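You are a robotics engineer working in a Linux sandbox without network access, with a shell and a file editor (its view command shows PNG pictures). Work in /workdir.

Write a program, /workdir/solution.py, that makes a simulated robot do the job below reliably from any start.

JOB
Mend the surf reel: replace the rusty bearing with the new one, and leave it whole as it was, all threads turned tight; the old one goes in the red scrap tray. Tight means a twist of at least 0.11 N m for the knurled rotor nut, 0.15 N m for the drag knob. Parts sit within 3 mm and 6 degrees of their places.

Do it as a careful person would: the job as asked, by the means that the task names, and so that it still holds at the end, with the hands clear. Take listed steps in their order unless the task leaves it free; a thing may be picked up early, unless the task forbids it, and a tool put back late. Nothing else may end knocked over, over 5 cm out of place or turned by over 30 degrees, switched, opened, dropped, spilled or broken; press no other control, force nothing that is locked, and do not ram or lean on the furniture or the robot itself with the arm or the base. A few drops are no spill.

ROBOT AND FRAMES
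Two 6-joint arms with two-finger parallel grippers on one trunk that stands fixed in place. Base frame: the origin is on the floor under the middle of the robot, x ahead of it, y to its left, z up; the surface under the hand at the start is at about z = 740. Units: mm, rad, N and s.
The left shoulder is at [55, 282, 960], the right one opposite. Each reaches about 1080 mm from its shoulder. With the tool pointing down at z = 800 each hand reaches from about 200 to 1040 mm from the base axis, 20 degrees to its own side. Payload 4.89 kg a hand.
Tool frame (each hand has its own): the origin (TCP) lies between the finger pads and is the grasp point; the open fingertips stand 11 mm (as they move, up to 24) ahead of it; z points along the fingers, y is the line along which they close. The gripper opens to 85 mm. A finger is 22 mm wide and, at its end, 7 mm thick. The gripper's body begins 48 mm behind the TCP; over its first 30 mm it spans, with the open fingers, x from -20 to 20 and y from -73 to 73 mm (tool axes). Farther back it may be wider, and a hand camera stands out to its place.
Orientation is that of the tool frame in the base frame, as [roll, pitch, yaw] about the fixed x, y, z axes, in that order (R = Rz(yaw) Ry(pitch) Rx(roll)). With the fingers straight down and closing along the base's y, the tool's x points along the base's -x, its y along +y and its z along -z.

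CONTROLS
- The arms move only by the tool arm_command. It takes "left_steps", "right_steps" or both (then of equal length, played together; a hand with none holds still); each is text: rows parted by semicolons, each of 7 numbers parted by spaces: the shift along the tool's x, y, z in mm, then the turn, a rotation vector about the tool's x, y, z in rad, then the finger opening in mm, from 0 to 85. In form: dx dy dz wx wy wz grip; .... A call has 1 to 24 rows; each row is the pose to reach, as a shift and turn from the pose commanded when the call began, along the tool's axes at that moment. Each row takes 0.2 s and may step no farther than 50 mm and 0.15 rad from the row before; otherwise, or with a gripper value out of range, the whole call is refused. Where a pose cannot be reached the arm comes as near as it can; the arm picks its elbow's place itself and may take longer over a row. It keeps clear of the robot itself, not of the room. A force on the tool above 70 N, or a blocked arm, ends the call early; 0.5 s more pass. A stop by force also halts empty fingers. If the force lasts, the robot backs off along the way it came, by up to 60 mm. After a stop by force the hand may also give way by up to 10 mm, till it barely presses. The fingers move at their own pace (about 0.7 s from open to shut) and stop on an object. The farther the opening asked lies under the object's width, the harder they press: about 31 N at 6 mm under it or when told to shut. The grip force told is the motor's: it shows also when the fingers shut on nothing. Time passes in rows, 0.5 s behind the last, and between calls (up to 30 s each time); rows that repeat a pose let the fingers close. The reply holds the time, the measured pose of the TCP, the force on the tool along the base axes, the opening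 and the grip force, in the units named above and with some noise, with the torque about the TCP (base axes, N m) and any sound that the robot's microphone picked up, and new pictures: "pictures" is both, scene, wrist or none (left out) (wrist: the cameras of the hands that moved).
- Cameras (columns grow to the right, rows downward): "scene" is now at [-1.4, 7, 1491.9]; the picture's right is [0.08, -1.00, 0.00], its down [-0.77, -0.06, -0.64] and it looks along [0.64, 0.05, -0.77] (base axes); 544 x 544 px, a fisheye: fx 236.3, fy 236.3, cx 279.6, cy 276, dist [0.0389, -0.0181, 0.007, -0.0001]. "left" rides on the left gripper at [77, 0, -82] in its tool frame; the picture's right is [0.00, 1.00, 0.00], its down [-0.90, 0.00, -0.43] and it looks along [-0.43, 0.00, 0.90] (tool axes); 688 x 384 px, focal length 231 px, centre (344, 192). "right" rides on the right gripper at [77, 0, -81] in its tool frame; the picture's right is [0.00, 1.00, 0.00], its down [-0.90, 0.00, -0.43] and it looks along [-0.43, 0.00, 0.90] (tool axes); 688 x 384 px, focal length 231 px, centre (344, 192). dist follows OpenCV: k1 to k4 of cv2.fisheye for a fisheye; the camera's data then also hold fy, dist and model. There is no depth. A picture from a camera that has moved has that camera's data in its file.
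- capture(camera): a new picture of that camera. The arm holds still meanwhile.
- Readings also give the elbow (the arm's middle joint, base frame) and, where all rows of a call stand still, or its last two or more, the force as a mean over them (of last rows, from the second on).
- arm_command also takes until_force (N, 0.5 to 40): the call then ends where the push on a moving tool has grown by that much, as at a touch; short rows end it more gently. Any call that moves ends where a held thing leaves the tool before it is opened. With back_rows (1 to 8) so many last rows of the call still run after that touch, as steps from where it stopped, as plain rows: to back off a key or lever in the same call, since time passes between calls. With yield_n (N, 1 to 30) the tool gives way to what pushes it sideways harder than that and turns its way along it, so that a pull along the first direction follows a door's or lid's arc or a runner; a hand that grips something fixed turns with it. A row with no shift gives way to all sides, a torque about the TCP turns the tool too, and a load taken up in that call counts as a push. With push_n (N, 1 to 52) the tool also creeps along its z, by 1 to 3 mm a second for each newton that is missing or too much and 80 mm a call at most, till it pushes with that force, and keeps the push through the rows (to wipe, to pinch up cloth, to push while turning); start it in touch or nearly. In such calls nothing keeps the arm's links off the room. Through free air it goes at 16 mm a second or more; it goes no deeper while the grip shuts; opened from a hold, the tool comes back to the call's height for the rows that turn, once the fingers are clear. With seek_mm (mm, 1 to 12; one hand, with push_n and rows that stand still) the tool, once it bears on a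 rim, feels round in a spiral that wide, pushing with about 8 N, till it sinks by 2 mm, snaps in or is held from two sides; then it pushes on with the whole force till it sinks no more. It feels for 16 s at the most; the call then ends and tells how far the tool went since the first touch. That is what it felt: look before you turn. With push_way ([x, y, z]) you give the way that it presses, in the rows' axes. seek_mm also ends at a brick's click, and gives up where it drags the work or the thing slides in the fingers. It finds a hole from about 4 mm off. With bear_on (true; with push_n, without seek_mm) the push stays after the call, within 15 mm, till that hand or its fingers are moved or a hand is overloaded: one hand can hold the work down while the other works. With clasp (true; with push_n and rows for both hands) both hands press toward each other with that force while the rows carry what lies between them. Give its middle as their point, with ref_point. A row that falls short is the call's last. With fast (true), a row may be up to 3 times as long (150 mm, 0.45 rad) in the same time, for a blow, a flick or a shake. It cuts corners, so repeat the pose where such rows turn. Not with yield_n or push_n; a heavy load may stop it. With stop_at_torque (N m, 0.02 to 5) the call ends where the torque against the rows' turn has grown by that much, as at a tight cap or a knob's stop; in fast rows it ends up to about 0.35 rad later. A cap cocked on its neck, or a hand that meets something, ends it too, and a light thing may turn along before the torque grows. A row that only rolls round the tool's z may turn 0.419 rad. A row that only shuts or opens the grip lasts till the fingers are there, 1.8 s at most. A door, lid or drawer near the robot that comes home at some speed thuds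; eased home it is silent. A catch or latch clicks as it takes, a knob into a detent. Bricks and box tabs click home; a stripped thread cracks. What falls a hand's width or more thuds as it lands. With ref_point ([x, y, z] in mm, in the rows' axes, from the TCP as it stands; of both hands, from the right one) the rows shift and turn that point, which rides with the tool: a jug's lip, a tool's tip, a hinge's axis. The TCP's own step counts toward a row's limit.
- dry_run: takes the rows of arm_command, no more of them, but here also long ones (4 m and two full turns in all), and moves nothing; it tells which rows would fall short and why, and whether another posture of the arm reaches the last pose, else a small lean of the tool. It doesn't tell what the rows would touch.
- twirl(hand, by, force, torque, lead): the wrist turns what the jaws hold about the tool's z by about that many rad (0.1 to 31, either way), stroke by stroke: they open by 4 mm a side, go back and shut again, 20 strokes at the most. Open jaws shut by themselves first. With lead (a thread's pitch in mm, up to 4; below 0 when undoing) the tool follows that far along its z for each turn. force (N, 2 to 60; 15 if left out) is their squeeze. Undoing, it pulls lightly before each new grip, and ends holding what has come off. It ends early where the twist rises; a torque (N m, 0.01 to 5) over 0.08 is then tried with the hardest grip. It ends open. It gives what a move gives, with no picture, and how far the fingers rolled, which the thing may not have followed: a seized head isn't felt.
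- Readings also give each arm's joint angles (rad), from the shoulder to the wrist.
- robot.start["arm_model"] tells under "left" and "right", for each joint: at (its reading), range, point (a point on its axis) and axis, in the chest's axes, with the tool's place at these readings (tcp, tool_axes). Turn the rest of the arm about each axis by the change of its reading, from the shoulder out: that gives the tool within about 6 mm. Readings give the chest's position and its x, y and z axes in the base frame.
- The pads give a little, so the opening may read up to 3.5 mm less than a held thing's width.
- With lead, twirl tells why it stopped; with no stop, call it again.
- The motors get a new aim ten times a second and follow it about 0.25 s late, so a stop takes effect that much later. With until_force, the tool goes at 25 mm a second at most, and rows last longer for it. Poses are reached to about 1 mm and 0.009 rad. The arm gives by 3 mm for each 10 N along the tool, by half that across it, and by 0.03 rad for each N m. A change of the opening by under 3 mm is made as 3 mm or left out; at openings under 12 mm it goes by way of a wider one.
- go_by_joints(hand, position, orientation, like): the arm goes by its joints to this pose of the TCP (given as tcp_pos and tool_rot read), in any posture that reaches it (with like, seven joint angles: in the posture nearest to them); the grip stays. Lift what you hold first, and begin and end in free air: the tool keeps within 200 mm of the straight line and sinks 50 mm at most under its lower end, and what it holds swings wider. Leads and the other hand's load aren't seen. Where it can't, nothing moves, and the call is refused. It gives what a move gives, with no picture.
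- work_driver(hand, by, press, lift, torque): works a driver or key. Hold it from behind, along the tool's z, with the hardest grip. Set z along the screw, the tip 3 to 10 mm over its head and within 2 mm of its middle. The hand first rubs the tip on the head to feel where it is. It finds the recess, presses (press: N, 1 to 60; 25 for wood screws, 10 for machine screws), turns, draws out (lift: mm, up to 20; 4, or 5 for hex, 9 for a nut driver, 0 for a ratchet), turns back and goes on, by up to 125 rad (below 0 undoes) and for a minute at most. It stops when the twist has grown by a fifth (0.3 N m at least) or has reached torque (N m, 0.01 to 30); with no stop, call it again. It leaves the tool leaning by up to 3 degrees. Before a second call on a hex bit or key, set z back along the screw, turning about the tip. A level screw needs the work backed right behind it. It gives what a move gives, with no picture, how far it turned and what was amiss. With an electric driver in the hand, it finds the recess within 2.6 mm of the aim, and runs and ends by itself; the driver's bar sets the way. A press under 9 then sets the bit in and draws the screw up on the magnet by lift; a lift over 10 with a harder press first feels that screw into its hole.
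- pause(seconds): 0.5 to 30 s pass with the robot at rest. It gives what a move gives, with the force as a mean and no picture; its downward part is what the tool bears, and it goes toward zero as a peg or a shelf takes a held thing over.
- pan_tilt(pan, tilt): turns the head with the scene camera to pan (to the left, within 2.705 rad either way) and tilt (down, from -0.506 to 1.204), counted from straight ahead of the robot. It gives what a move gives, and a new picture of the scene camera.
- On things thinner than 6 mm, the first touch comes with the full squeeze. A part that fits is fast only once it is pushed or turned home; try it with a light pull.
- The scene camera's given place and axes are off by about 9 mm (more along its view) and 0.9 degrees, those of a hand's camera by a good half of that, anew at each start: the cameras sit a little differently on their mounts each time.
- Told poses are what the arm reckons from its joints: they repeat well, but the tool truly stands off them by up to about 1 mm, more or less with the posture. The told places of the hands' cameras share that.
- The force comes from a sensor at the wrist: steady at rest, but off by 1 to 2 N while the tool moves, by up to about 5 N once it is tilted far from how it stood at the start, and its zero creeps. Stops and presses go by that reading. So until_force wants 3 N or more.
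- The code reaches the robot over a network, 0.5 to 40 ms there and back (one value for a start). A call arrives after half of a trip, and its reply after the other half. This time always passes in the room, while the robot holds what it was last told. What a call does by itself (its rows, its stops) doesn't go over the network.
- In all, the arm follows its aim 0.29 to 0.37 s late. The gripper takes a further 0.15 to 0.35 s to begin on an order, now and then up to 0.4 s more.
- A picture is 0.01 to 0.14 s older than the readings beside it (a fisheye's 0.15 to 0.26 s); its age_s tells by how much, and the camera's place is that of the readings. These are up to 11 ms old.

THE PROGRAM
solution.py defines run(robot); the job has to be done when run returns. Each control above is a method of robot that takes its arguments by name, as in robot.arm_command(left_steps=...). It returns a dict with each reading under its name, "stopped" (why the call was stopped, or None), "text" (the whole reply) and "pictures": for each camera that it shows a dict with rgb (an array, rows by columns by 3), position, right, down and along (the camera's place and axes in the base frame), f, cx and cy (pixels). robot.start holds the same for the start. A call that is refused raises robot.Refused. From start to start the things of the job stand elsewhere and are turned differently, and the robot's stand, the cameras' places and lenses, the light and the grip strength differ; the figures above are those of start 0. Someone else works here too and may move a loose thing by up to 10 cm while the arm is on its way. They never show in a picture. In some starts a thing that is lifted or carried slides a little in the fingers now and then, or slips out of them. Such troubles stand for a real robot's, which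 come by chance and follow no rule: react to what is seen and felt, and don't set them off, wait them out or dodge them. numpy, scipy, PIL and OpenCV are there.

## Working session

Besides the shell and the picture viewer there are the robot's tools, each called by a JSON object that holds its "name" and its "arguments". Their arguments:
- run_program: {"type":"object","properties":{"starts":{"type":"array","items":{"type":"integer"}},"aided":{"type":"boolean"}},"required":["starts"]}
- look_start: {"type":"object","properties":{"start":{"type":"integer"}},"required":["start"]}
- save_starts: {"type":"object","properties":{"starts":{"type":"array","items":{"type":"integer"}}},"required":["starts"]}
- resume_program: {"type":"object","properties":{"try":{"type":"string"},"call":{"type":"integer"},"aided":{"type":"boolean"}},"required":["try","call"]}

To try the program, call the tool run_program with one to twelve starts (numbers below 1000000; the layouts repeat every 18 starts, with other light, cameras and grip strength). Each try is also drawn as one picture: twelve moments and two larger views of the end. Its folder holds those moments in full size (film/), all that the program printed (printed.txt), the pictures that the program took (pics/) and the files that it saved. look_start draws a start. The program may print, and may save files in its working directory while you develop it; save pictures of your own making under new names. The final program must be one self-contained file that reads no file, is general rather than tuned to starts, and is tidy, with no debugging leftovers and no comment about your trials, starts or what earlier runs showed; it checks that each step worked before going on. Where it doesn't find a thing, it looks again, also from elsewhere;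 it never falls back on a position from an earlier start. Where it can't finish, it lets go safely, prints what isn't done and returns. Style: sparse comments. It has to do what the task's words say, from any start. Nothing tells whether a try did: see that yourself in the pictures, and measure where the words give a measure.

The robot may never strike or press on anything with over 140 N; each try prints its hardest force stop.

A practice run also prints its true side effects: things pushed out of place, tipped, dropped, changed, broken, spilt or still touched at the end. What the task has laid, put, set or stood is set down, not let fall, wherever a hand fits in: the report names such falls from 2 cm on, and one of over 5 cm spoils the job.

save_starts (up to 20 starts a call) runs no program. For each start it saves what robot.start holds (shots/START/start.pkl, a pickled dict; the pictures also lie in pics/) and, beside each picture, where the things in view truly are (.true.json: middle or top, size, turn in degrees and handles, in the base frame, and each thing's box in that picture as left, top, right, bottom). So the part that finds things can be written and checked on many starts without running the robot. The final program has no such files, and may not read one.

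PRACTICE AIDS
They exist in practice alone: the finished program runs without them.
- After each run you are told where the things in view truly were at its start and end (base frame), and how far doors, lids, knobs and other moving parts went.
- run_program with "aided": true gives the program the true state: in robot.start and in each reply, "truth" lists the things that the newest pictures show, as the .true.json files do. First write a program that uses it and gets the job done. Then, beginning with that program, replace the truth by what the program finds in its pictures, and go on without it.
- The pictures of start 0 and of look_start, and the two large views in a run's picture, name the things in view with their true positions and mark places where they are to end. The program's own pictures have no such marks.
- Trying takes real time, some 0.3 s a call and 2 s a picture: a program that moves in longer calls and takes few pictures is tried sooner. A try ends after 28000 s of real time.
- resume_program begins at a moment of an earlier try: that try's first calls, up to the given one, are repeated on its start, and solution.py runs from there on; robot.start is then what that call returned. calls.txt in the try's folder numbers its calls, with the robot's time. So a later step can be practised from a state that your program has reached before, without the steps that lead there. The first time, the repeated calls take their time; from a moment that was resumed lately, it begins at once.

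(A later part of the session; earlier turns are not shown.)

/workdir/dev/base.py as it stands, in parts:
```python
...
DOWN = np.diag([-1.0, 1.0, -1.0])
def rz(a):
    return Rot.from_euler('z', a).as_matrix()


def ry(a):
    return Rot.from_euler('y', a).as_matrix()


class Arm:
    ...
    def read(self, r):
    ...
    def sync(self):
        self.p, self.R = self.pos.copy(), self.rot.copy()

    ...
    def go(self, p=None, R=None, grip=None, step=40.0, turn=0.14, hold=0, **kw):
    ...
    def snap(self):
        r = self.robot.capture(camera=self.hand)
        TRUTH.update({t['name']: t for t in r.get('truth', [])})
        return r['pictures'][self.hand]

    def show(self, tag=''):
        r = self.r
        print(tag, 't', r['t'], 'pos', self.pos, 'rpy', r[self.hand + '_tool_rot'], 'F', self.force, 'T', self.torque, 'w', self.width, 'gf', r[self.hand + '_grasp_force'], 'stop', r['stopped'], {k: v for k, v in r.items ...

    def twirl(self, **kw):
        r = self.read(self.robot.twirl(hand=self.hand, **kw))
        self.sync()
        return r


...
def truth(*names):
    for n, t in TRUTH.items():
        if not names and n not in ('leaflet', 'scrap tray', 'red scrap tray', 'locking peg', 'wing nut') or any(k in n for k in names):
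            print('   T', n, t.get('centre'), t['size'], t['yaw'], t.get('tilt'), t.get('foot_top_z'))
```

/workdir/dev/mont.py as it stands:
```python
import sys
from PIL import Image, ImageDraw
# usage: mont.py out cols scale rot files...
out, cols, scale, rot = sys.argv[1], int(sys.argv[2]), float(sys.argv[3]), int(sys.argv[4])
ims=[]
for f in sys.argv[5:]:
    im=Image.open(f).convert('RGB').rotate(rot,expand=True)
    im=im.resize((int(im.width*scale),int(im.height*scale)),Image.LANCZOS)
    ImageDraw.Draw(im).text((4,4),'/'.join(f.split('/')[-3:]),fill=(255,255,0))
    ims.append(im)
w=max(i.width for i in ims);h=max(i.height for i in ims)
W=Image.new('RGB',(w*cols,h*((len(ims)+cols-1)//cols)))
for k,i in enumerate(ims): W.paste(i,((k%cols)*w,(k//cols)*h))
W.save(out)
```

View /tmp/a.png

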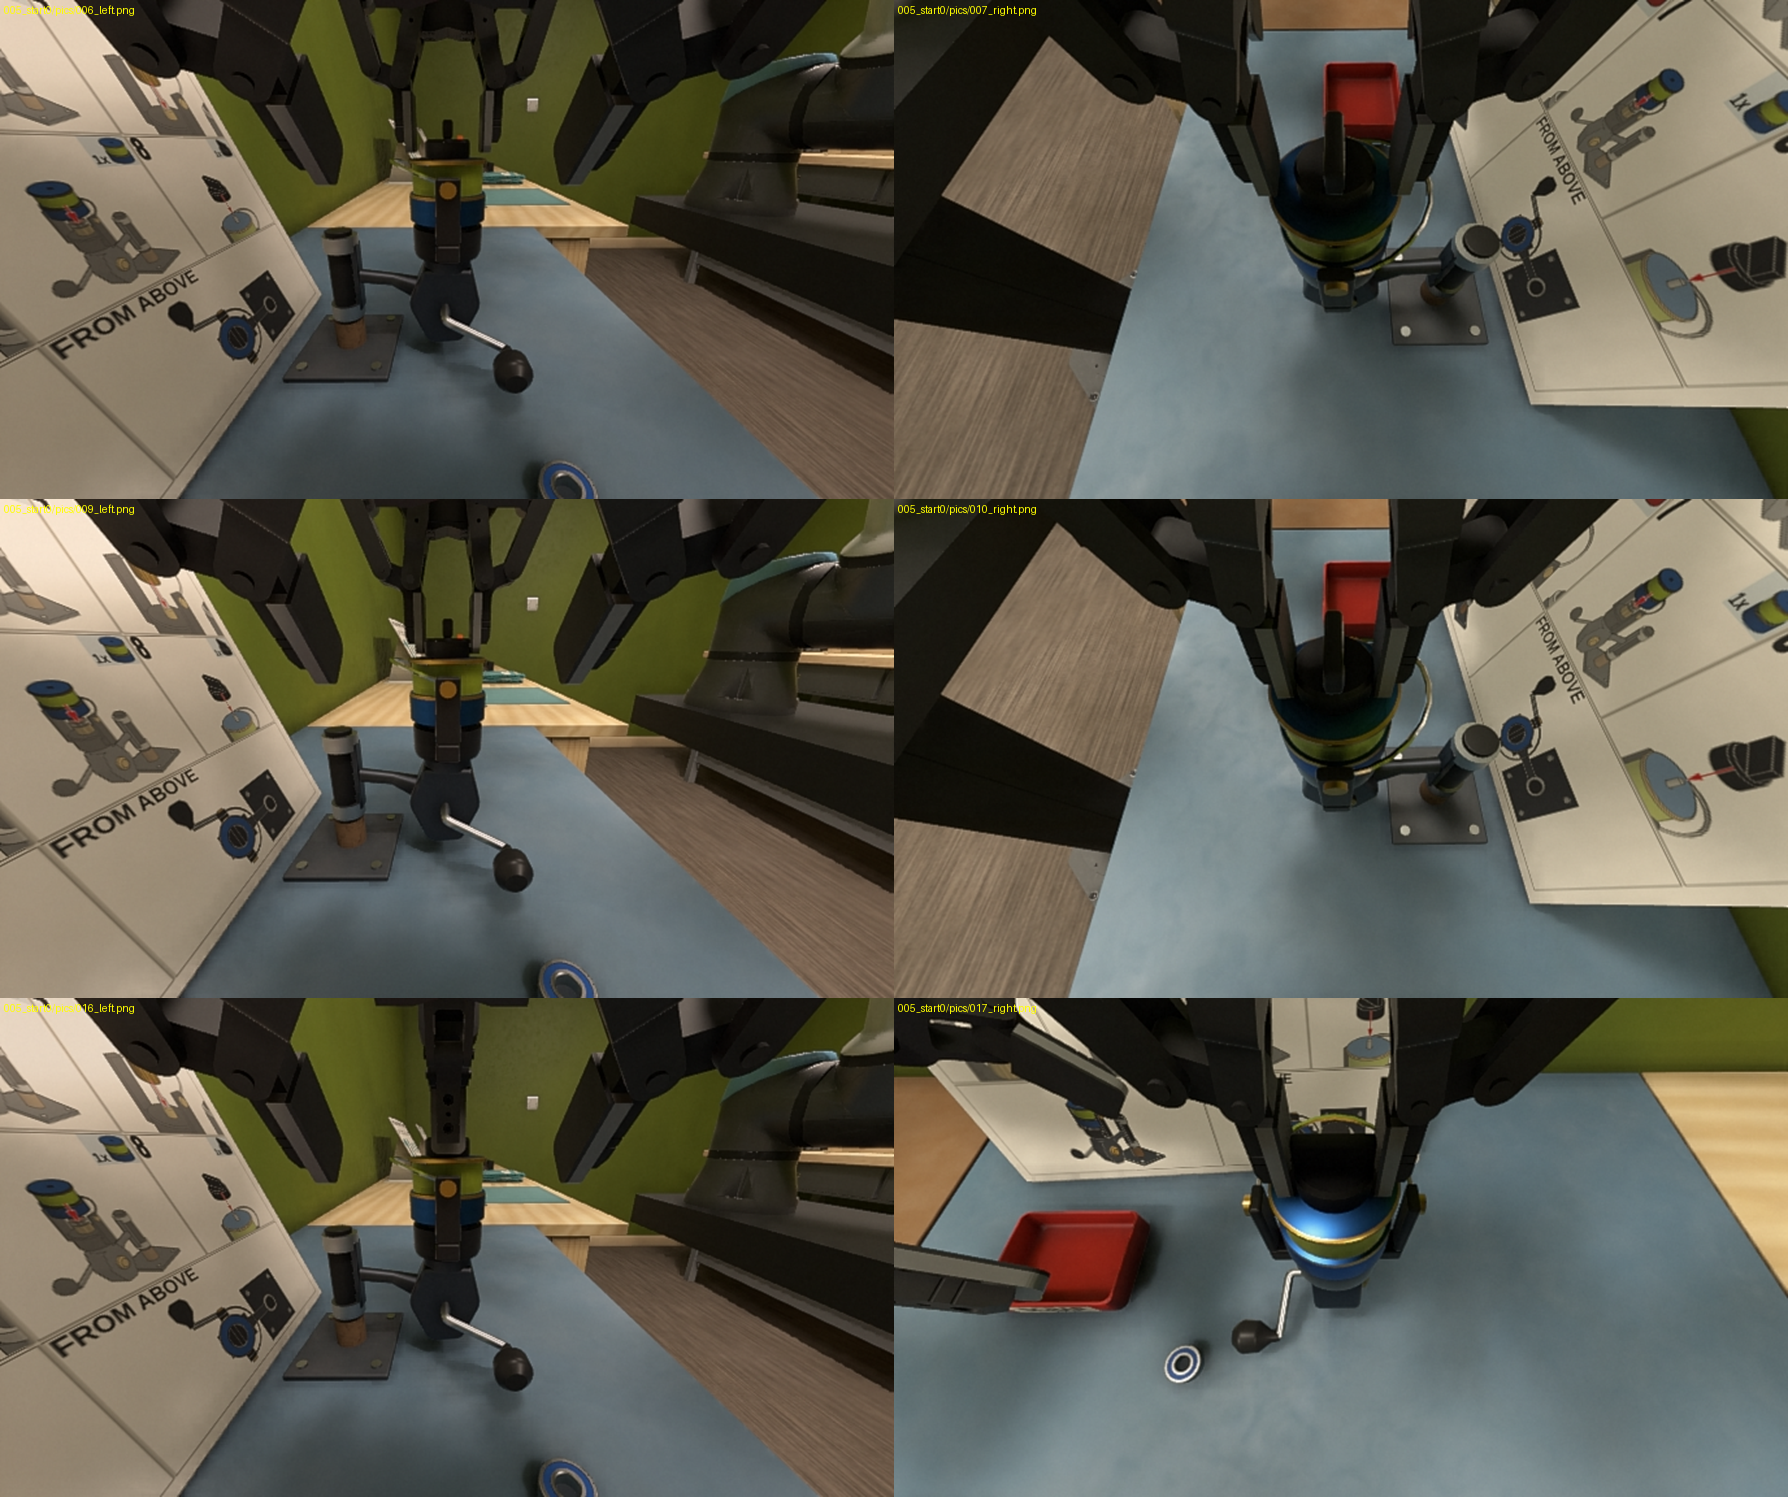

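```bash
cd /workdir; cat dev/base.py > solution.py; cat >> solution.py <<'EOF'

def run(robot):
    L, A = Arm(robot, 'left'), Arm(robot, 'right')
    c = np.array([592,-100,0.])
    for i in range(8):
        r = A.twirl(by=-6.28, force=30, lead=-1); A.show(); L.snap(); truth('knob')
        if A.width < 40:
            print(r['text'][-300:]); break
    A.snap()
EOF
```

```text
(no output)
```

{"name": "resume_program", "arguments": {"try": "005_start0", "call": 18, "aided": true}}

```text
start 0: the program ran to its end; ended at 272 s after 11 calls; force stops 0; side effects: sr knob is still touched; picture: runs/006_start0/film.png
truly, at the start (base frame, mm): new bearing middle [533.0, 24.0, 744.0], turned 53.0 degrees; rotor middle [600.0, -100.0, 866.0], turned -90.0 degrees; reel spool middle [592.0, -100.0, 879.0], turned -90.0 degrees; drag knob middle [592.0, -100.0, 913.0], turned -90.0 degrees; red scrap tray top [622.0, 140.0, 744.0], turned -90.0 degrees; scrap tray middle [622.0, 140.0, 752.0], turned -90.0 degrees; leaflet middle [800.0, 24.0, 883.0], turned -87.0 degrees
truly, at the end (base frame, mm): new bearing middle [533.0, 24.0, 744.0], turned 53.0 degrees; rotor middle [600.0, -100.0, 866.0], turned -90.0 degrees; reel spool middle [592.0, -100.0, 879.0], turned -88.0 degrees; drag knob middle [592.0, -100.0, 925.0], turned 78.0 degrees; red scrap tray top [622.0, 140.0, 744.0], turned -90.0 degrees; scrap tray middle [622.0, 140.0, 752.0], turned -90.0 degrees; leaflet middle [800.0, 24.0, 883.0], turned -87.0 degrees
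 t 140.7 pos [592.3 -99.4 932.1] rpy [-3.133, 0.007, 3.117] F [ 0.1 -0.1  0.2] T [0.02 0.01 0.02] w 48.0 gf 0.0 stop None {'fingers rolled': -6.283, 'strokes': 4}
   T drag knob [592.0, -100.0, 916.0] [32.0, 32.0, 25.0] -91.0 0 [904.0, 929.0]
 t 180.4 pos [591.8 -99.3 933.3] rpy [-3.122, 0.007, 3.107] F [0.3 0.4 0.3] T [-0.06  0.04  0.01] w 48.0 gf 0.1 stop None {'fingers rolled': -6.283, 'strokes': 4}
   T drag knob [592.0, -100.0, 917.0] [32.0, 32.0, 25.0] -92.0 0 [905.0, 930.0]
 t 221.4 pos [591.9 -99.4 934.7] rpy [-3.126, 0.011, 3.095] F [0.1 0.1 0.3] T [-0.01 -0.01  0.04] w 48.0 gf 0.1 stop None {'fingers rolled': -6.283, 'strokes': 4}
   T drag knob [592.0, -100.0, 918.0] [32.0, 32.0, 25.0] -92.0 0 [906.0, 931.0]
 t 262.5 pos [591.9 -99.3 936.1] rpy [-3.126, 0.012, 3.087] F [-0.1 -0.1  0.1] T [0.02 0.   0.03] w 48.0 gf 0.1 stop None {'fingers rolled': -6.283, 'strokes': 4}
   T drag knob [592.0, -100.0, 919.0] [32.0, 32.0, 25.0] -92.0 0 [907.0, 932.0]
 t 272.0 pos [591.9 -99.2 941.4] rpy [3.128, -0.014, -0.226] F [ 0.6 -0.1 -0.1] T [0.02 0.06 0.01] w 32.1 gf 30.6 stop it has come off its thread and is still held {'fingers rolled': -2.967, 'strokes': 2}
   T drag knob [592.0, -100.0, 925.0] [32.0, 32.0, 25.0] 78.0 2 [911.0, 938.0]
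0.332, 0.372, 0.0, 1.655, 2.032, 1.59, -2.581]
right_elbow: [204.1, -363.0, 1356.1]
chest position: [0.0, 0.2, 960.0]
chest axes: [[1.0, 0.0, 0.0], [0.0, 1.0, 0.0], [0.0, 0.0, 1.0]]
head pan, tilt: [0.082, 0.878]
fingers rolled: -2.967
strokes: 2
stopped: it has come off its thread and is still held
```

```bash
cd /workdir; cat runs/006_start0/calls.txt | tail -12; cat dev/base.py > solution.py; cat >> solution.py <<'EOF'

def run(robot):
    L, A = Arm(robot, 'left'), Arm(robot, 'right')
    c = np.array([592,-100,0.])
    A.grip = 20
    A.go(A.p + [0,0,30], hold=1); A.snap(); L.snap(); truth('knob')
    A.go(c + [0,0,990], DOWN, turn=0.14); A.snap(); truth('knob')
    A.go([680,-300,990]); A.go([680,-300,785])
    A.go([680,-300,760], until_force=3, step=3); A.show('knob down')
    A.go(grip=50, hold=3); A.go([680,-300,860], grip=85); A.snap(); truth('knob')
    A.go([680,-300,990])
    A.go(c + [0,0,990], grip=66)
    A.go(c + [0,0,913], hold=2); A.show('at spool'); A.snap(); L.snap()
    A.go(grip=40, hold=4); A.show('spool grip'); A.snap(); L.snap(); truth('spool')
    A.go(c + [0,0,920], step=2, hold=2); A.show('lift'); A.snap(); truth('spool')
    A.go(c + [0,0,985], step=8, hold=2); A.show('lift'); A.snap(); L.snap(); truth()
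EOF
```

```text
18 99.7 s twirl
19 140.7 s twirl
20 140.7 s capture
21 180.4 s twirl
22 180.4 s capture
23 221.4 s twirl
24 221.4 s capture
25 262.5 s twirl
26 262.5 s capture
27 272.0 s twirl
28 272.1 s capture
29 272.1 s capture
```

{"name": "resume_program", "arguments": {"try": "006_start0", "call": 27, "aided": true}}

```text
start 0: the program ran to its end; ended at 299 s after 25 calls; force stops 0; side effects: sr spool is still touched; picture: runs/007_start0/film.png
truly, at the start (base frame, mm): new bearing middle [533.0, 24.0, 744.0], turned 53.0 degrees; rotor middle [600.0, -100.0, 866.0], turned -90.0 degrees; reel spool middle [592.0, -100.0, 879.0], turned -90.0 degrees; drag knob middle [592.0, -100.0, 913.0], turned -90.0 degrees; red scrap tray top [622.0, 140.0, 744.0], turned -90.0 degrees; scrap tray middle [622.0, 140.0, 752.0], turned -90.0 degrees; leaflet middle [800.0, 24.0, 883.0], turned -87.0 degrees
truly, at the end (base frame, mm): new bearing middle [533.0, 24.0, 744.0], turned 53.0 degrees; rotor middle [600.0, -100.0, 866.0], turned -90.0 degrees; click ratchet middle [592.0, -100.0, 873.0], turned -89.0 degrees; reel spool middle [592.0, -101.0, 951.0], turned -88.0 degrees; knurled rotor nut middle [592.0, -100.0, 862.0], turned -90.0 degrees; drag knob middle [681.0, -300.0, 752.0], turned -89.0 degrees; red scrap tray top [622.0, 140.0, 744.0], turned -90.0 degrees; scrap tray middle [622.0, 140.0, 752.0], turned -90.0 degrees; leaflet middle [800.0, 24.0, 883.0], turned -87.0 degrees
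   T drag knob [592.0, -100.0, 955.0] [32.0, 32.0, 25.0] 78.0 2 [941.0, 968.0]
   T drag knob [593.0, -100.0, 974.0] [32.0, 32.0, 25.0] -89.0 1 [961.0, 987.0]
knob down t 284.5 pos [ 681.2 -299.4  769.4] rpy [-3.14, 0.0, -3.14] F [ 0.2 -0.1  1. ] T [0.01 0.03 0.04] w 32.1 gf 31.3 stop stopped in row 8 (right hand): the force on the tool changed by as much as was asked; the commanded pose now lies on the row's line, as far along as the tool got {}
   T drag knob [681.0, -300.0, 752.0] [32.0, 32.0, 25.0] -89.0 0 [740.0, 765.0]
at spool t 292.4 pos [ 591.6 -100.2  913.1] rpy [-3.14, 0.0, -3.14] F [-0.3 -0.2  1. ] T [ 0.04 -0.04  0.04] w 66.0 gf 0.0 stop None {}
spool grip t 294.4 pos [ 591.6 -100.1  913.3] rpy [-3.14, 0.0, -3.14] F [0.1 0.3 1.5] T [0.07 0.02 0.03] w 55.5 gf 30.9 stop None {}
   T reel spool [592.0, -100.0, 879.0] [57.0, 57.0, 44.0] -88.0 0 [857.0, 901.0]
lift t 296.3 pos [591.5 -99.9 920.2] rpy [-3.14, 0.0, -3.14] F [ 0.   0.1 -1. ] T [ 0.   -0.03  0.  ] w 55.5 gf 30.6 stop None {}
   T reel spool [592.0, -100.0, 886.0] [57.0, 57.0, 44.0] -88.0 0 [864.0, 908.0]
lift t 299.2 pos [ 591.2 -100.2  985.3] rpy [-3.14, 0.0, -3.14] F [ 1.  0. -1.] T [0.   0.14 0.01] w 55.5 gf 31.2 stop None {}
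   T new bearing [533.0, 24.0, 744.0] [28.0, 28.0, 9.0] 53.0 0 [740.0, 749.0]
   T rotor [600.0, -100.0, 866.0] [78.0, 69.0, 74.0] -90.0 0 [829.0, 903.0]
   T reel spool [592.0, -101.0, 951.0] [57.0, 57.0, 44.0] -88.0 0 [929.0, 973.0]
   T drag knob [681.0, -300.0, 752.0] [32.0, 32.0, 25.0] -89.0 0 [740.0, 765.0]
   T click ratchet [592.0, -100.0, 873.0] [25.0, 25.0, 6.0] -89.0 0 [870.0, 876.0]
   T knurled rotor nut [592.0, -100.0, 862.0] [25.0, 25.0, 15.0] -90.0 0 [854.0, 869.0]
```

```bash
cd /workdir; cat runs/007_start0/calls.txt | tail -26; F=($(ls runs/007_start0/pics/0*_{left,right}.png | sort)); echo ${F[@]}; python3 dev/mont.py /tmp/a.png 2 1.3 180 ${F[@]: -8}
```

```text
27 272.0 s twirl
28 273.1 s arm_command
29 273.1 s capture
30 273.1 s capture
31 277.8 s arm_command
32 278.6 s arm_command
33 278.6 s capture
34 280.5 s arm_command
35 282.4 s arm_command
36 284.5 s arm_command
37 286.3 s arm_command
38 287.6 s arm_command
39 287.6 s capture
40 289.1 s arm_command
41 290.9 s arm_command
42 292.4 s arm_command
43 292.4 s capture
44 292.4 s capture
45 294.4 s arm_command
46 294.4 s capture
47 294.5 s capture
48 296.3 s arm_command
49 296.3 s capture
50 299.2 s arm_command
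51 299.2 s capture
52 299.2 s capture
runs/007_start0/pics/041_right.png runs/007_start0/pics/042_left.png runs/007_start0/pics/046_right.png runs/007_start0/pics/052_right.png runs/007_start0/pics/056_right.png runs/007_start0/pics/057_left.png runs/007_start0/pics/060_right.png runs/007_start0/pics/061_left.png runs/007_start0/pics/063_right.png runs/007_start0/pics/065_right.png runs/007_start0/pics/066_left.png
```

View /tmp/a.png

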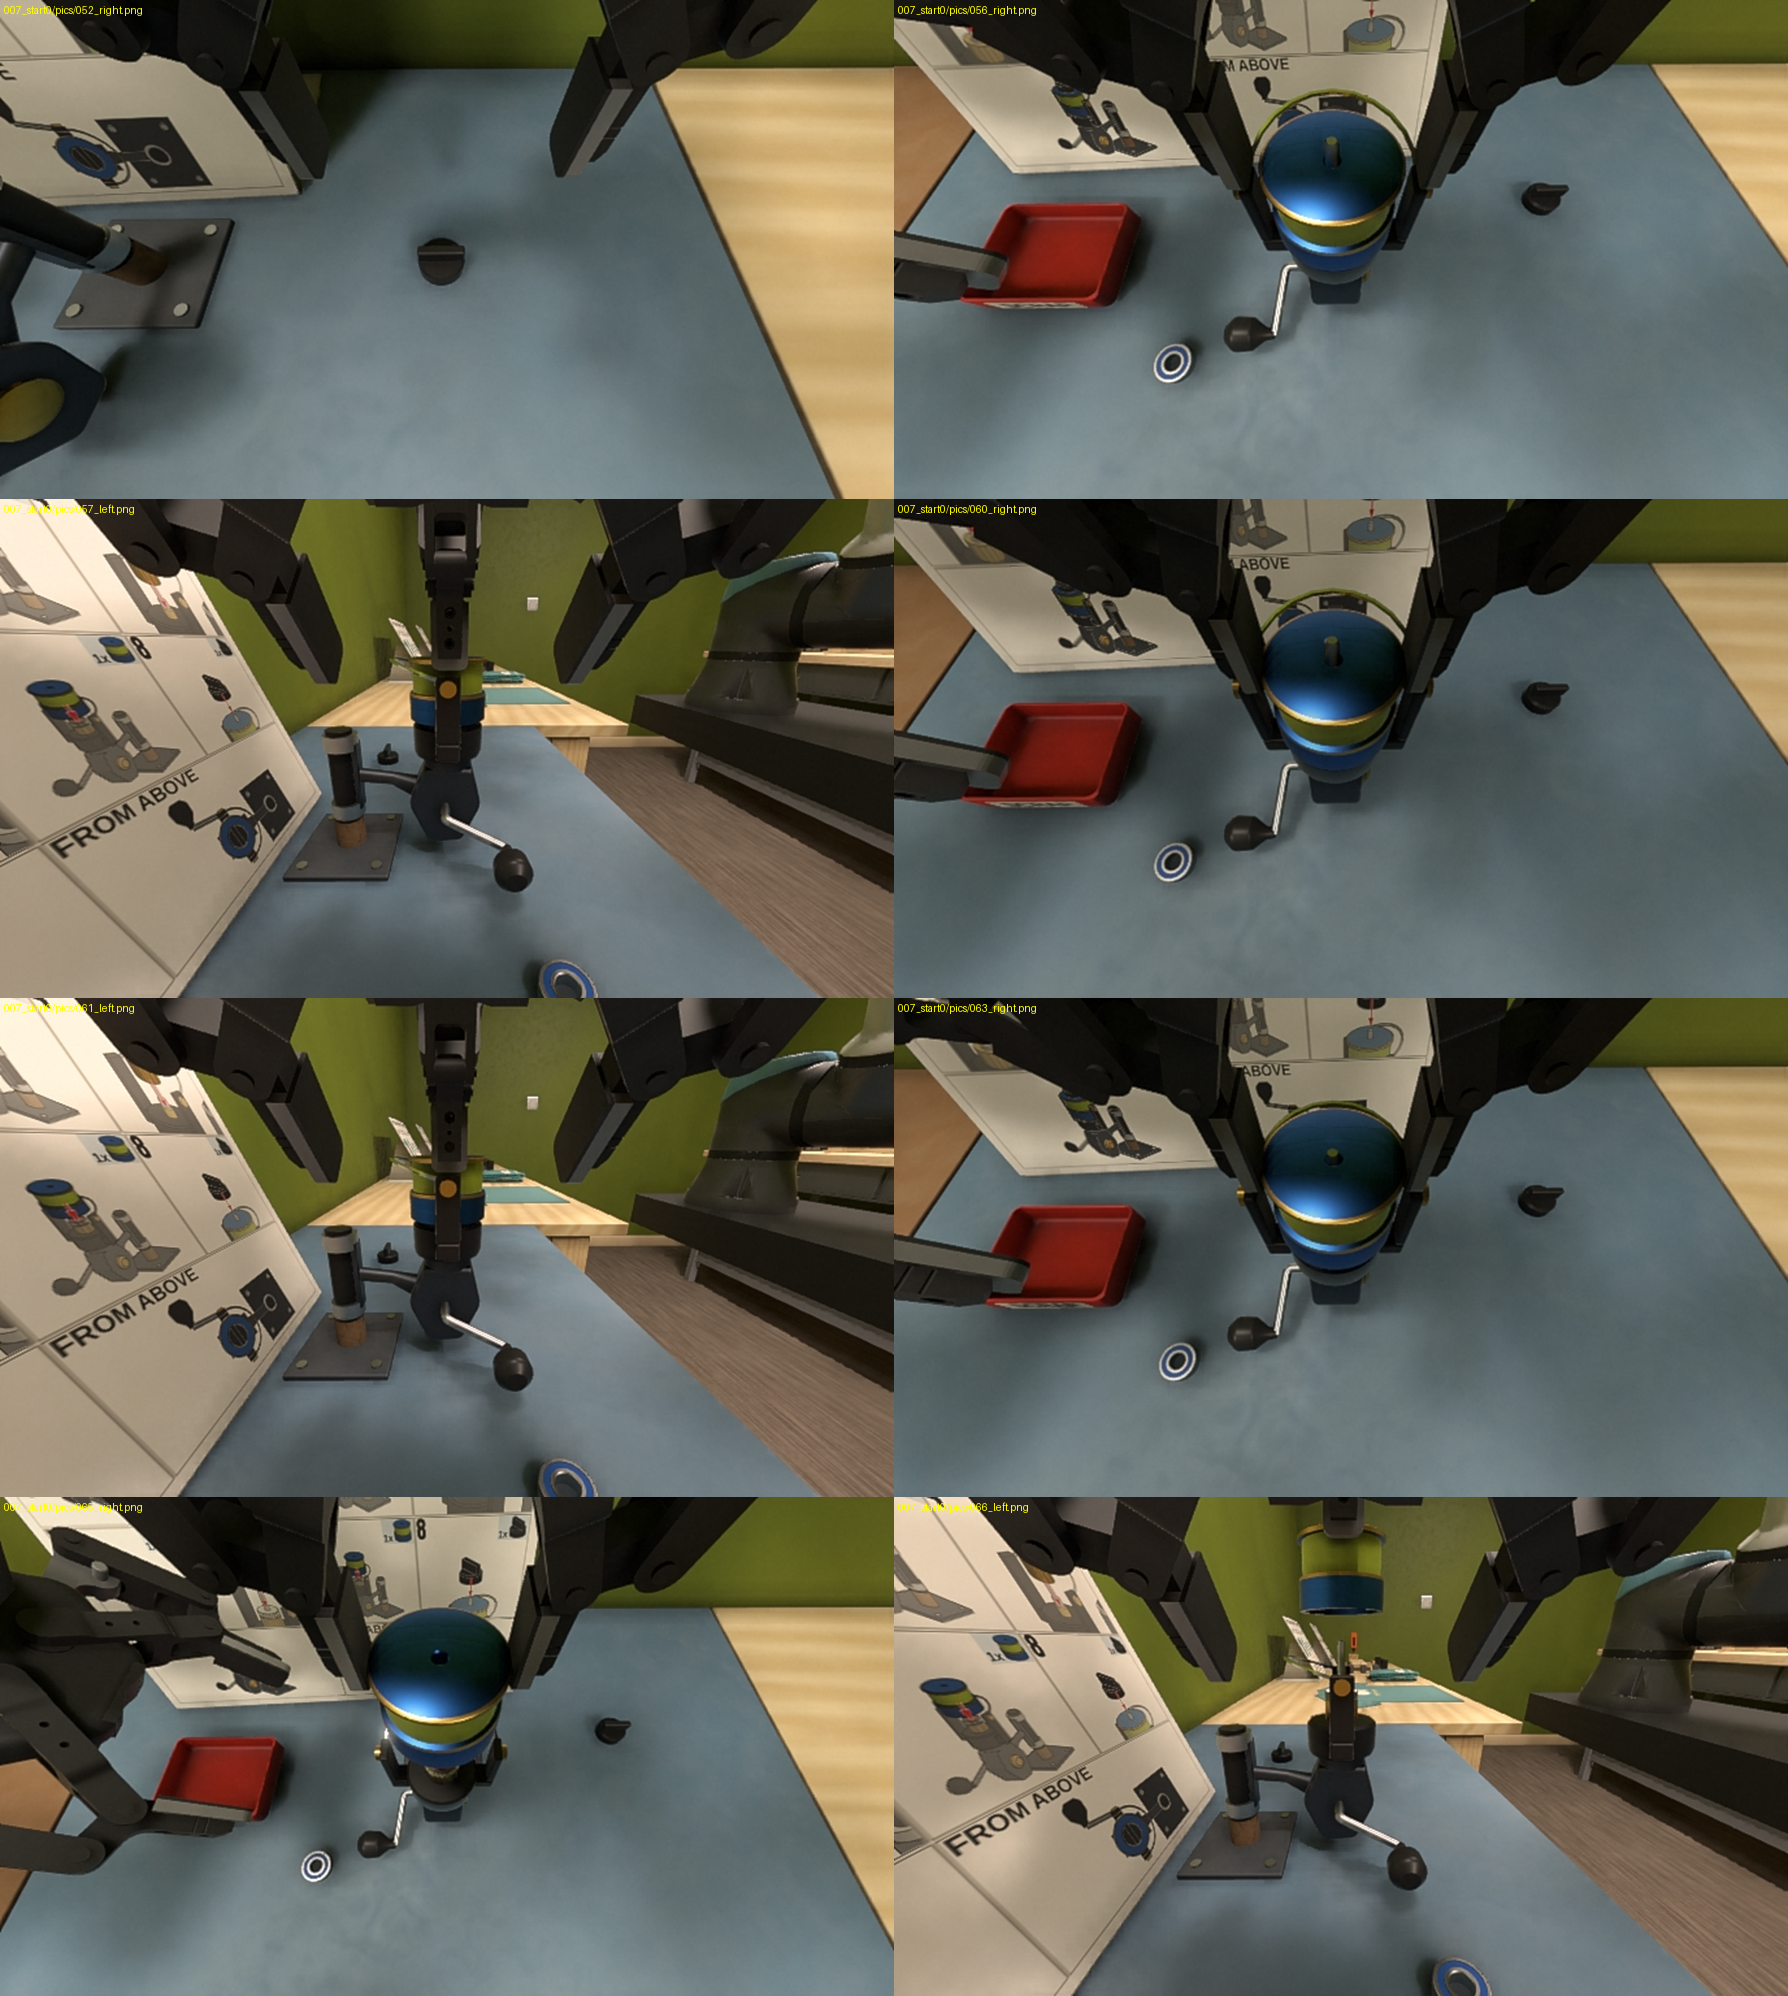

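```bash
cd /workdir; cat > dev/ortho.py <<'EOF'
import sys, json, numpy as np, cv2
def load(f):
    c=json.load(open(f[:-4]+'.json')); c={k:(np.array(v) if isinstance(v,list) else v) for k,v in c.items()}
    c['rgb']=cv2.imread(f)[:,:,::-1].copy(); return c
def proj(c,P):
    d=P-c['position']; z=d@c['along']
    return c['cx']+c['f']*(d@c['right'])/z, c['cy']+c['f']*(d@c['down'])/z
def ortho(f,o,ex,ey,xr,yr,s=6,gamma=0.6,grid=10):
    c=load(f)
    xs=np.arange(xr[0],xr[1],1/s); ys=np.arange(yr[1],yr[0],-1/s)
    X,Y=np.meshgrid(xs,ys)
    P=np.array(o)+X[...,None]*np.array(ex)+Y[...,None]*np.array(ey)
    u,v=proj(c,P)
    im=cv2.remap(c['rgb'],u.astype('f4')-0.5,v.astype('f4')-0.5,cv2.INTER_CUBIC)
    im=(255*(im/255.)**gamma).astype('u1')
    ov=im.copy()
    for x in range(int(np.ceil(xr[0]/grid))*grid,xr[1],grid):
        i=int((x-xr[0])*s); cv2.line(ov,(i,0),(i,im.shape[0]),(255,0,255),1); cv2.putText(im,str(x),(i+1,12),0,0.4,(255,255,255))
    for y in range(int(np.ceil(yr[0]/grid))*grid,yr[1],grid):
        i=int((yr[1]-y)*s); cv2.line(ov,(0,i),(im.shape[1],i),(255,0,255),1); cv2.putText(im,str(y),(1,i-2),0,0.4,(255,255,255))
    return cv2.addWeighted(im,0.75,ov,0.25,0)
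def save(f,ims):
    h=max(i.shape[0] for i in ims)
    cv2.imwrite(f,np.hstack([np.pad(i,((0,h-i.shape[0]),(0,4),(0,0))) for i in ims])[:,:,::-1])
EOF
cd dev; python3 -c "
from ortho import *
a=ortho('../runs/004_start0/pics/035_right.png',[592,-100,0],[0,-1,0],[0,0,1],(-50,50),(800,940))
b=ortho('../runs/004_start0/pics/041_right.png',[592,-100,0],[1,0,0],[0,0,1],(-45,55),(800,940))
c=ortho('../runs/005_start0/pics/009_left.png',[592,-100,0],[-1,0,0],[0,0,1],(-60,60),(860,1000))
save('/tmp/a.png',[a,b,c])
"
```

```text
(no output)
```

View /tmp/a.png

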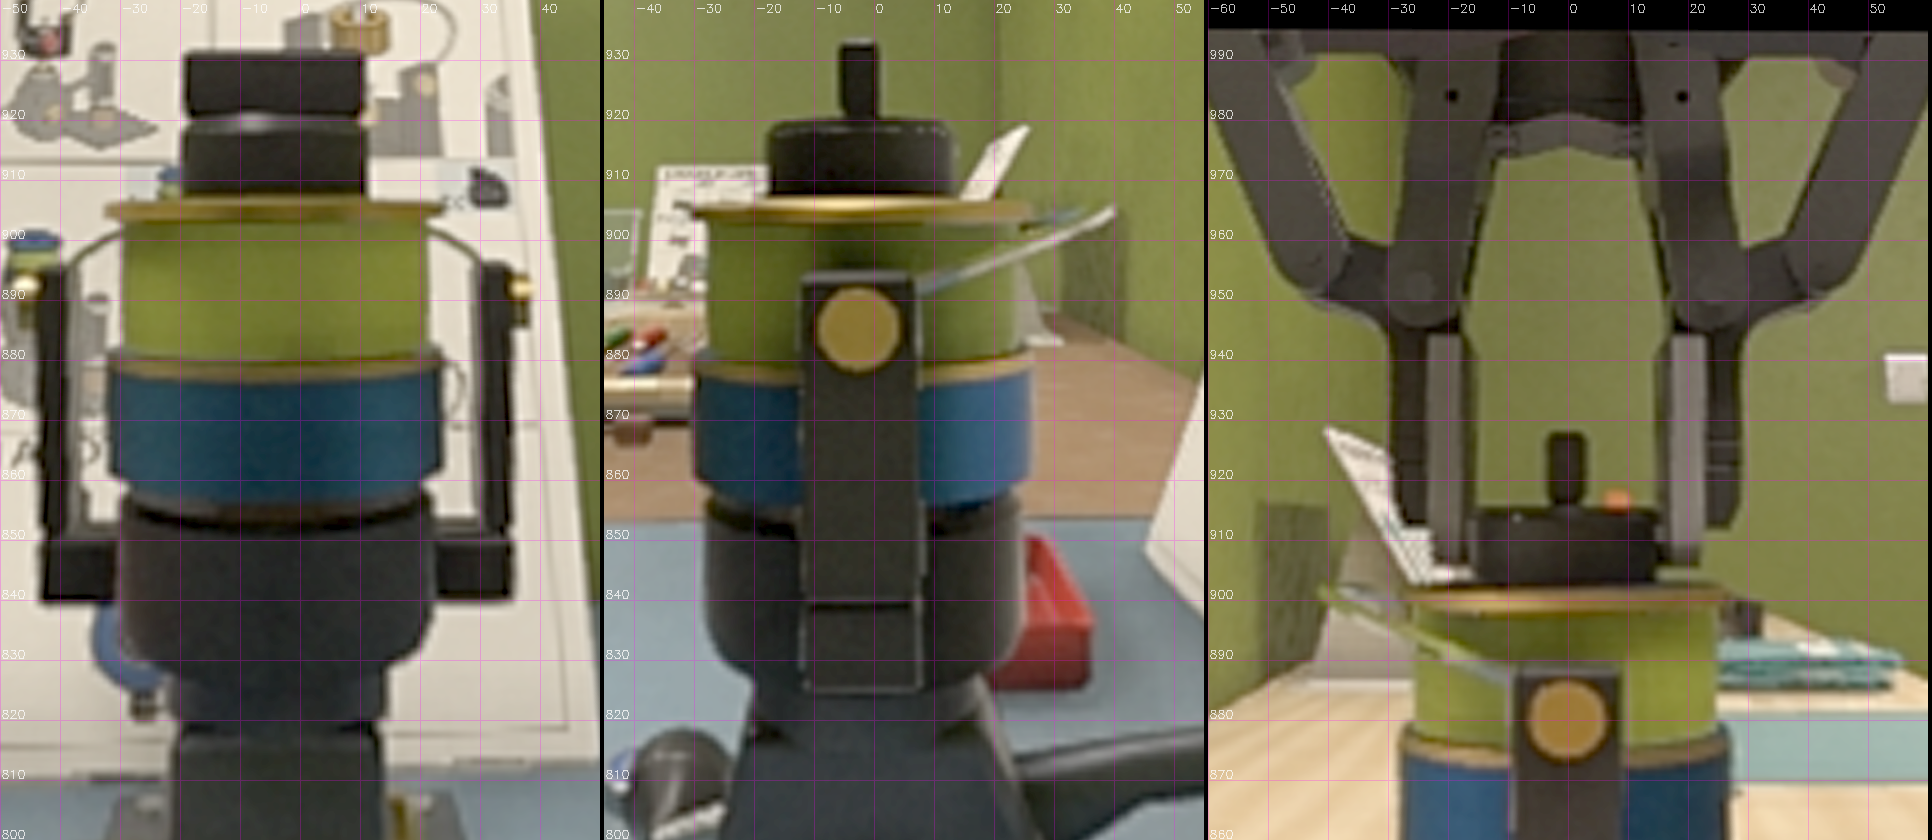

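```bash
cd /workdir; cat >> dev/base.py <<'EOF'


def tip(w):
    return 11 - 44 + np.sqrt(57.5 ** 2 - (37 - (85.4 - w) / 2) ** 2)


def raw(A, rows, **kw):
    txt = '; '.join(' '.join('%.4f' % v for v in r) for r in rows)
    r = A.read(A.robot.arm_command(**{A.hand + '_steps': txt}, **kw))
    l = rows[-1]
    A.p, A.R, A.grip = A.p + A.R @ np.array(l[:3], float), A.R @ Rot.from_rotvec(l[3:6]).as_matrix(), l[6]
    if r['stopped']:
        A.sync()
    return r


def joint(A):
    return A.r[A.hand + '_joint angles'][6]


def roll(a, z=0.0, g=0.0):
    n = int(np.ceil(abs(a) / 0.41))
    return [[0, 0, z, 0, 0, a * i / n, g] for i in range(1, n + 1)]


def unscrew(A, w, name):
    total = 0
    for k in range(14):
        raw(A, roll(2.85 - joint(A), 0, w + 8))
        f0 = A.force.copy()
        g = w - 10
        rows = [[0, 0, 0, 0, 0, 0, g], [0, 0, -1.2, 0, 0, 0, g]] + roll(-5.7, -1.2, g)
        rows += [[0, 0, -3, 0, 0, -5.7, g]] * 3
        raw(A, rows); A.show('stroke %d' % k)
        if 'truth' in A.r: print(A.r['truth'] and [t for t in A.r['truth'] if name in t['name']])
        if A.r['stopped']:
            return False
        if A.force[2] - f0[2] > -2.5:
            return True
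        raw(A, [[0, 0, 2.1, 0, 0, 0, g], [0, 0, 2.1, 0, 0, 0, w + 8]])
EOF
cat dev/base.py > solution.py; cat >> solution.py <<'EOF'

def park(A, xy, z, w, name):
    A.go([*A.p[:2], 990], step=15)
    A.go([*xy, 990], DOWN); A.snap()
    A.go([*xy, z + 6])
    A.go([*xy, z - 4], until_force=3, step=2); A.show(name + ' down')
    A.go(grip=min(85, w + 10), hold=1); A.go([*xy, 860], grip=85); A.snap(); truth(name)
    A.go([*xy, 990])

def run(robot):
    L, A = Arm(robot, 'left'), Arm(robot, 'right')
    c = np.array([592,-100,0.])
    a = -0.5
    L.go([500,100,1100], rz(a) @ DOWN)
    L.go(c + rz(a) @ [-135,0,900], rz(a) @ ry(-np.radians(45)) @ DOWN)
    A.go(c + [0,0,1000], DOWN, grip=45)
    A.go(c + [0,0,927], hold=1); A.show('at knob')
    print(unscrew(A, 32, 'knob')); A.snap(); truth('knob')
    raw(A, [[0,0,-15,0,0,0,22]]); raw(A, roll(0.33 - joint(A), 0, 22))
    park(A, [690, -300], 766, 32, 'knob')
    A.go(c + [0,0,990], grip=66)
    A.go(c + [0,0,913.5], hold=1)
    A.go(grip=40, hold=1); A.show('spool grip')
    park(A, [600, -310], 796.5, 57, 'spool')
    A.go(c + [0,0,990], grip=85); A.snap(); L.snap(); truth()
    A.go(c + [60,0,970], hold=1); A.snap()
    A.go(c + [0,0,940], hold=1); A.snap(); truth()
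    A.go(grip=30)
    A.go(c + [0,0,901], hold=1, step=10); A.show('at red'); A.snap(); L.snap()
    A.go(grip=5, hold=1); A.show('red grip'); A.snap(); L.snap()
    park(A, [520, -330], 765, 18, 'washer')
    A.go(c + [0,0,990], grip=34)
    A.go(c + [0,0,895], hold=1, step=15); A.show('at ratchet'); A.snap(); L.snap()
    A.go(grip=12, hold=1); A.show('ratchet grip'); A.snap(); L.snap()
    park(A, [520, -260], 765, 25, 'ratchet')
    A.go(c + [0,0,990], grip=33)
    A.go(c + [0,0,886], hold=1, step=15); A.show('at nut'); A.snap(); L.snap(); truth()
EOF
```

```text
(no output)
```

{"name": "run_program", "arguments": {"starts": [0], "aided": true}}

```text
start 0: the program ran to its end; ended at 146 s after 91 calls; force stops 0; side effects: none; picture: runs/008_start0/film.png
truly, at the start (base frame, mm): new bearing middle [533.0, 24.0, 744.0], turned 53.0 degrees; rotor middle [600.0, -100.0, 866.0], turned -90.0 degrees; reel spool middle [592.0, -100.0, 879.0], turned -90.0 degrees; drag knob middle [592.0, -100.0, 913.0], turned -90.0 degrees; red scrap tray top [622.0, 140.0, 744.0], turned -90.0 degrees; scrap tray middle [622.0, 140.0, 752.0], turned -90.0 degrees; leaflet middle [800.0, 24.0, 883.0], turned -87.0 degrees
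truly, at the end (base frame, mm): new bearing middle [533.0, 24.0, 744.0], turned 53.0 degrees; rotor middle [600.0, -100.0, 866.0], turned -90.0 degrees; click ratchet middle [520.0, -261.0, 743.0], turned -89.0 degrees; spool spacer middle [521.0, -331.0, 743.0], turned -89.0 degrees; reel spool middle [600.0, -310.0, 762.0], turned -89.0 degrees; knurled rotor nut middle [592.0, -100.0, 862.0], turned -90.0 degrees; drag knob middle [689.0, -300.0, 752.0], turned -146.0 degrees; red scrap tray top [622.0, 140.0, 744.0], turned -90.0 degrees; leaflet middle [800.0, 24.0, 883.0], turned -87.0 degrees; scrap tray middle [622.0, 140.0, 752.0], turned -90.0 degrees
] -90.0 0 [854.0, 869.0]
   T new bearing [533.0, 24.0, 744.0] [28.0, 28.0, 9.0] 53.0 0 [740.0, 749.0]
   T rotor [600.0, -100.0, 866.0] [78.0, 69.0, 74.0] -90.0 0 [829.0, 903.0]
   T reel spool [600.0, -310.0, 762.0] [57.0, 57.0, 44.0] -89.0 0 [740.0, 784.0]
   T drag knob [689.0, -300.0, 752.0] [32.0, 32.0, 25.0] -146.0 0 [740.0, 765.0]
   T click ratchet [592.0, -100.0, 873.0] [25.0, 25.0, 6.0] -89.0 0 [870.0, 876.0]
   T spool spacer [592.0, -100.0, 879.0] [19.0, 19.0, 6.0] -89.0 0 [876.0, 882.0]
   T knurled rotor nut [592.0, -100.0, 862.0] [25.0, 25.0, 15.0] -90.0 0 [854.0, 869.0]
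at red t 110.6 pos [ 590.8 -100.7  901.3] rpy [-3.14, -0.003, -3.134] F [0.8 0.2 0.6] T [-0.06  0.1   0.02] w 29.7 gf 0.2 stop None {}
red grip t 112.1 pos [590.9 -99.9 901.3] rpy [-3.141, -0.003, -3.134] F [0.5 2.5 0.7] T [0.02 0.06 0.02] w 18.9 gf 30.4 stop None {}
washer down t 119.5 pos [ 520.3 -330.3  765.5] rpy [3.136, 0.0, -3.135] F [0.2 0.1 0.9] T [-0.05 -0.01  0.04] w 18.9 gf 30.7 stop stopped in row 5 (right hand): the force on the tool changed by as much as was asked; the commanded pose now lies on the row's line, as far along as the tool got {}
at ratchet t 128.6 pos [592.1 -99.8 894.5] rpy [3.142, 0.0, -3.135] F [0.3 0.1 0.3] T [-0.03  0.03  0.03] w 33.6 gf 0.1 stop None {}
ratchet grip t 130.3 pos [592.1 -99.8 894.6] rpy [3.142, 0.0, -3.135] F [0.3 0.4 0.5] T [-0.06  0.05  0.02] w 24.9 gf 30.8 stop None {}
ratchet down t 137.5 pos [ 520.  -260.   764.6] rpy [-3.141, 0.002, 3.14] F [ 0.4 -0.2  1.1] T [0.03 0.03 0.03] w 24.9 gf 30.5 stop stopped in row 5 (right hand): the force on the tool changed by as much as was asked; the commanded pose now lies on the row's line, as far along as the tool got {}
   T click ratchet [520.0, -261.0, 743.0] [25.0, 25.0, 6.0] -89.0 0 [740.0, 746.0]
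at nut t 146.3 pos [592.2 -99.8 885.2] rpy [-3.135, 0.0, 3.14] F [0.3 0.  0.6] T [0.   0.01 0.04] w 33.3 gf 0.2 stop None {}
   T new bearing [533.0, 24.0, 744.0] [28.0, 28.0, 9.0] 53.0 0 [740.0, 749.0]
   T rotor [600.0, -100.0, 866.0] [78.0, 69.0, 74.0] -90.0 0 [829.0, 903.0]
   T reel spool [600.0, -310.0, 762.0] [57.0, 57.0, 44.0] -89.0 0 [740.0, 784.0]
   T drag knob [689.0, -300.0, 752.0] [32.0, 32.0, 25.0] -146.0 0 [740.0, 765.0]
   T click ratchet [520.0, -261.0, 743.0] [25.0, 25.0, 6.0] -89.0 0 [740.0, 746.0]
   T spool spacer [521.0, -331.0, 743.0] [19.0, 19.0, 6.0] -89.0 0 [740.0, 746.0]
   T knurled rotor nut [592.0, -100.0, 862.0] [25.0, 25.0, 15.0] -90.0 0 [854.0, 869.0]
```

```bash
cd /workdir; grep -E "^(stroke|at knob|knob|spool|True|False)" runs/008_start0/printed.txt | cut -c1-170; F=($(ls runs/008_start0/pics/*_{left,right}.png | sort)); echo ${F[@]} | sed 's,runs/008_start0/pics/,,g'; tail -3 runs/008_start0/calls.txt
```

```text
at knob t 7.0 pos [591.8 -99.5 926.5] rpy [3.14, 0.0, 3.141] F [-0.2 -0.3  0.8] T [ 0.03 -0.06  0.03] w 45.3 gf 0.2 stop None {}
stroke 0 t 13.9 pos [592.1 -99.8 927.6] rpy [-3.141, 0.001, 0.038] F [ 4.3 -0.2 -4.7] T [ 0.07  0.02 -0.01] w 31.5 gf 25.7 stop None {}
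stroke 1 t 23.5 pos [591.5 -99.9 928.7] rpy [-3.138, 0.0, 0.037] F [ 0.   0.3 -5.8] T [0.15 0.02 0.02] w 30.9 gf 30.2 stop None {}
stroke 2 t 33.5 pos [591.7 -99.6 929.4] rpy [3.14, 0.004, 0.028] F [-0.2  0.  -5.6] T [-0.02 -0.05  0.01] w 31.5 gf 24.7 stop None {}
stroke 3 t 43.2 pos [591.9 -99.4 930.6] rpy [3.14, 0.004, 0.037] F [ 0.2 -0.4 -6.1] T [0.04 0.02 0.01] w 32.1 gf 25.9 stop None {}
stroke 4 t 53.0 pos [591.9 -99.5 931.4] rpy [3.138, 0.004, 0.032] F [ 0.2 -1.  -4.8] T [-0.16  0.01 -0.01] w 31.5 gf 26.1 stop None {}
stroke 5 t 62.8 pos [591.7 -99.5 932.3] rpy [3.138, 0.002, 0.037] F [ 0.1 -0.4 -5.4] T [0.02 0.   0.02] w 31.5 gf 26.3 stop None {}
stroke 6 t 72.5 pos [591.4 -99.8 935.2] rpy [3.141, 0.002, 0.035] F [0.1 0.  0. ] T [0.   0.02 0.01] w 31.5 gf 26.2 stop None {}
True
knob down t 82.2 pos [ 689.8 -300.2  765.9] rpy [-3.14, 0.002, 3.14] F [0.  0.5 1. ] T [-0.09 -0.04  0.03] w 31.5 gf 25.4 stop stopped in row 5 (right hand): the force on
spool grip t 91.6 pos [592.2 -99.9 913.7] rpy [-3.14, -0.004, 3.14] F [-0.1  1.2  0.8] T [ 0.02 -0.04  0.02] w 55.5 gf 30.8 stop None {}
spool down t 98.7 pos [ 600.3 -309.9  796.4] rpy [-3.14, -0.004, 3.14] F [0.7 0.4 1.1] T [-0.06  0.04  0.03] w 55.5 gf 30.1 stop stopped in row 5 (right hand): the force 
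000_left.png 000_right.png 033_right.png 039_right.png 045_right.png 053_right.png 059_right.png 063_right.png 064_left.png 066_right.png 068_right.png 072_right.png 073_left.png 075_right.png 076_left.png 080_right.png 086_right.png 090_right.png 091_left.png 094_right.png 095_left.png 098_right.png 104_right.png 109_right.png 110_left.png
89 146.3 s arm_command
90 146.3 s capture
91 146.3 s capture
```

```bash
cd /workdir; P=runs/008_start0/pics; python3 dev/mont.py /tmp/a.png 2 1.3 180 $P/{066_right,068_right,076_left,075_right,080_right,086_right,110_left,109_right}.png
```

```text
(no output)
```

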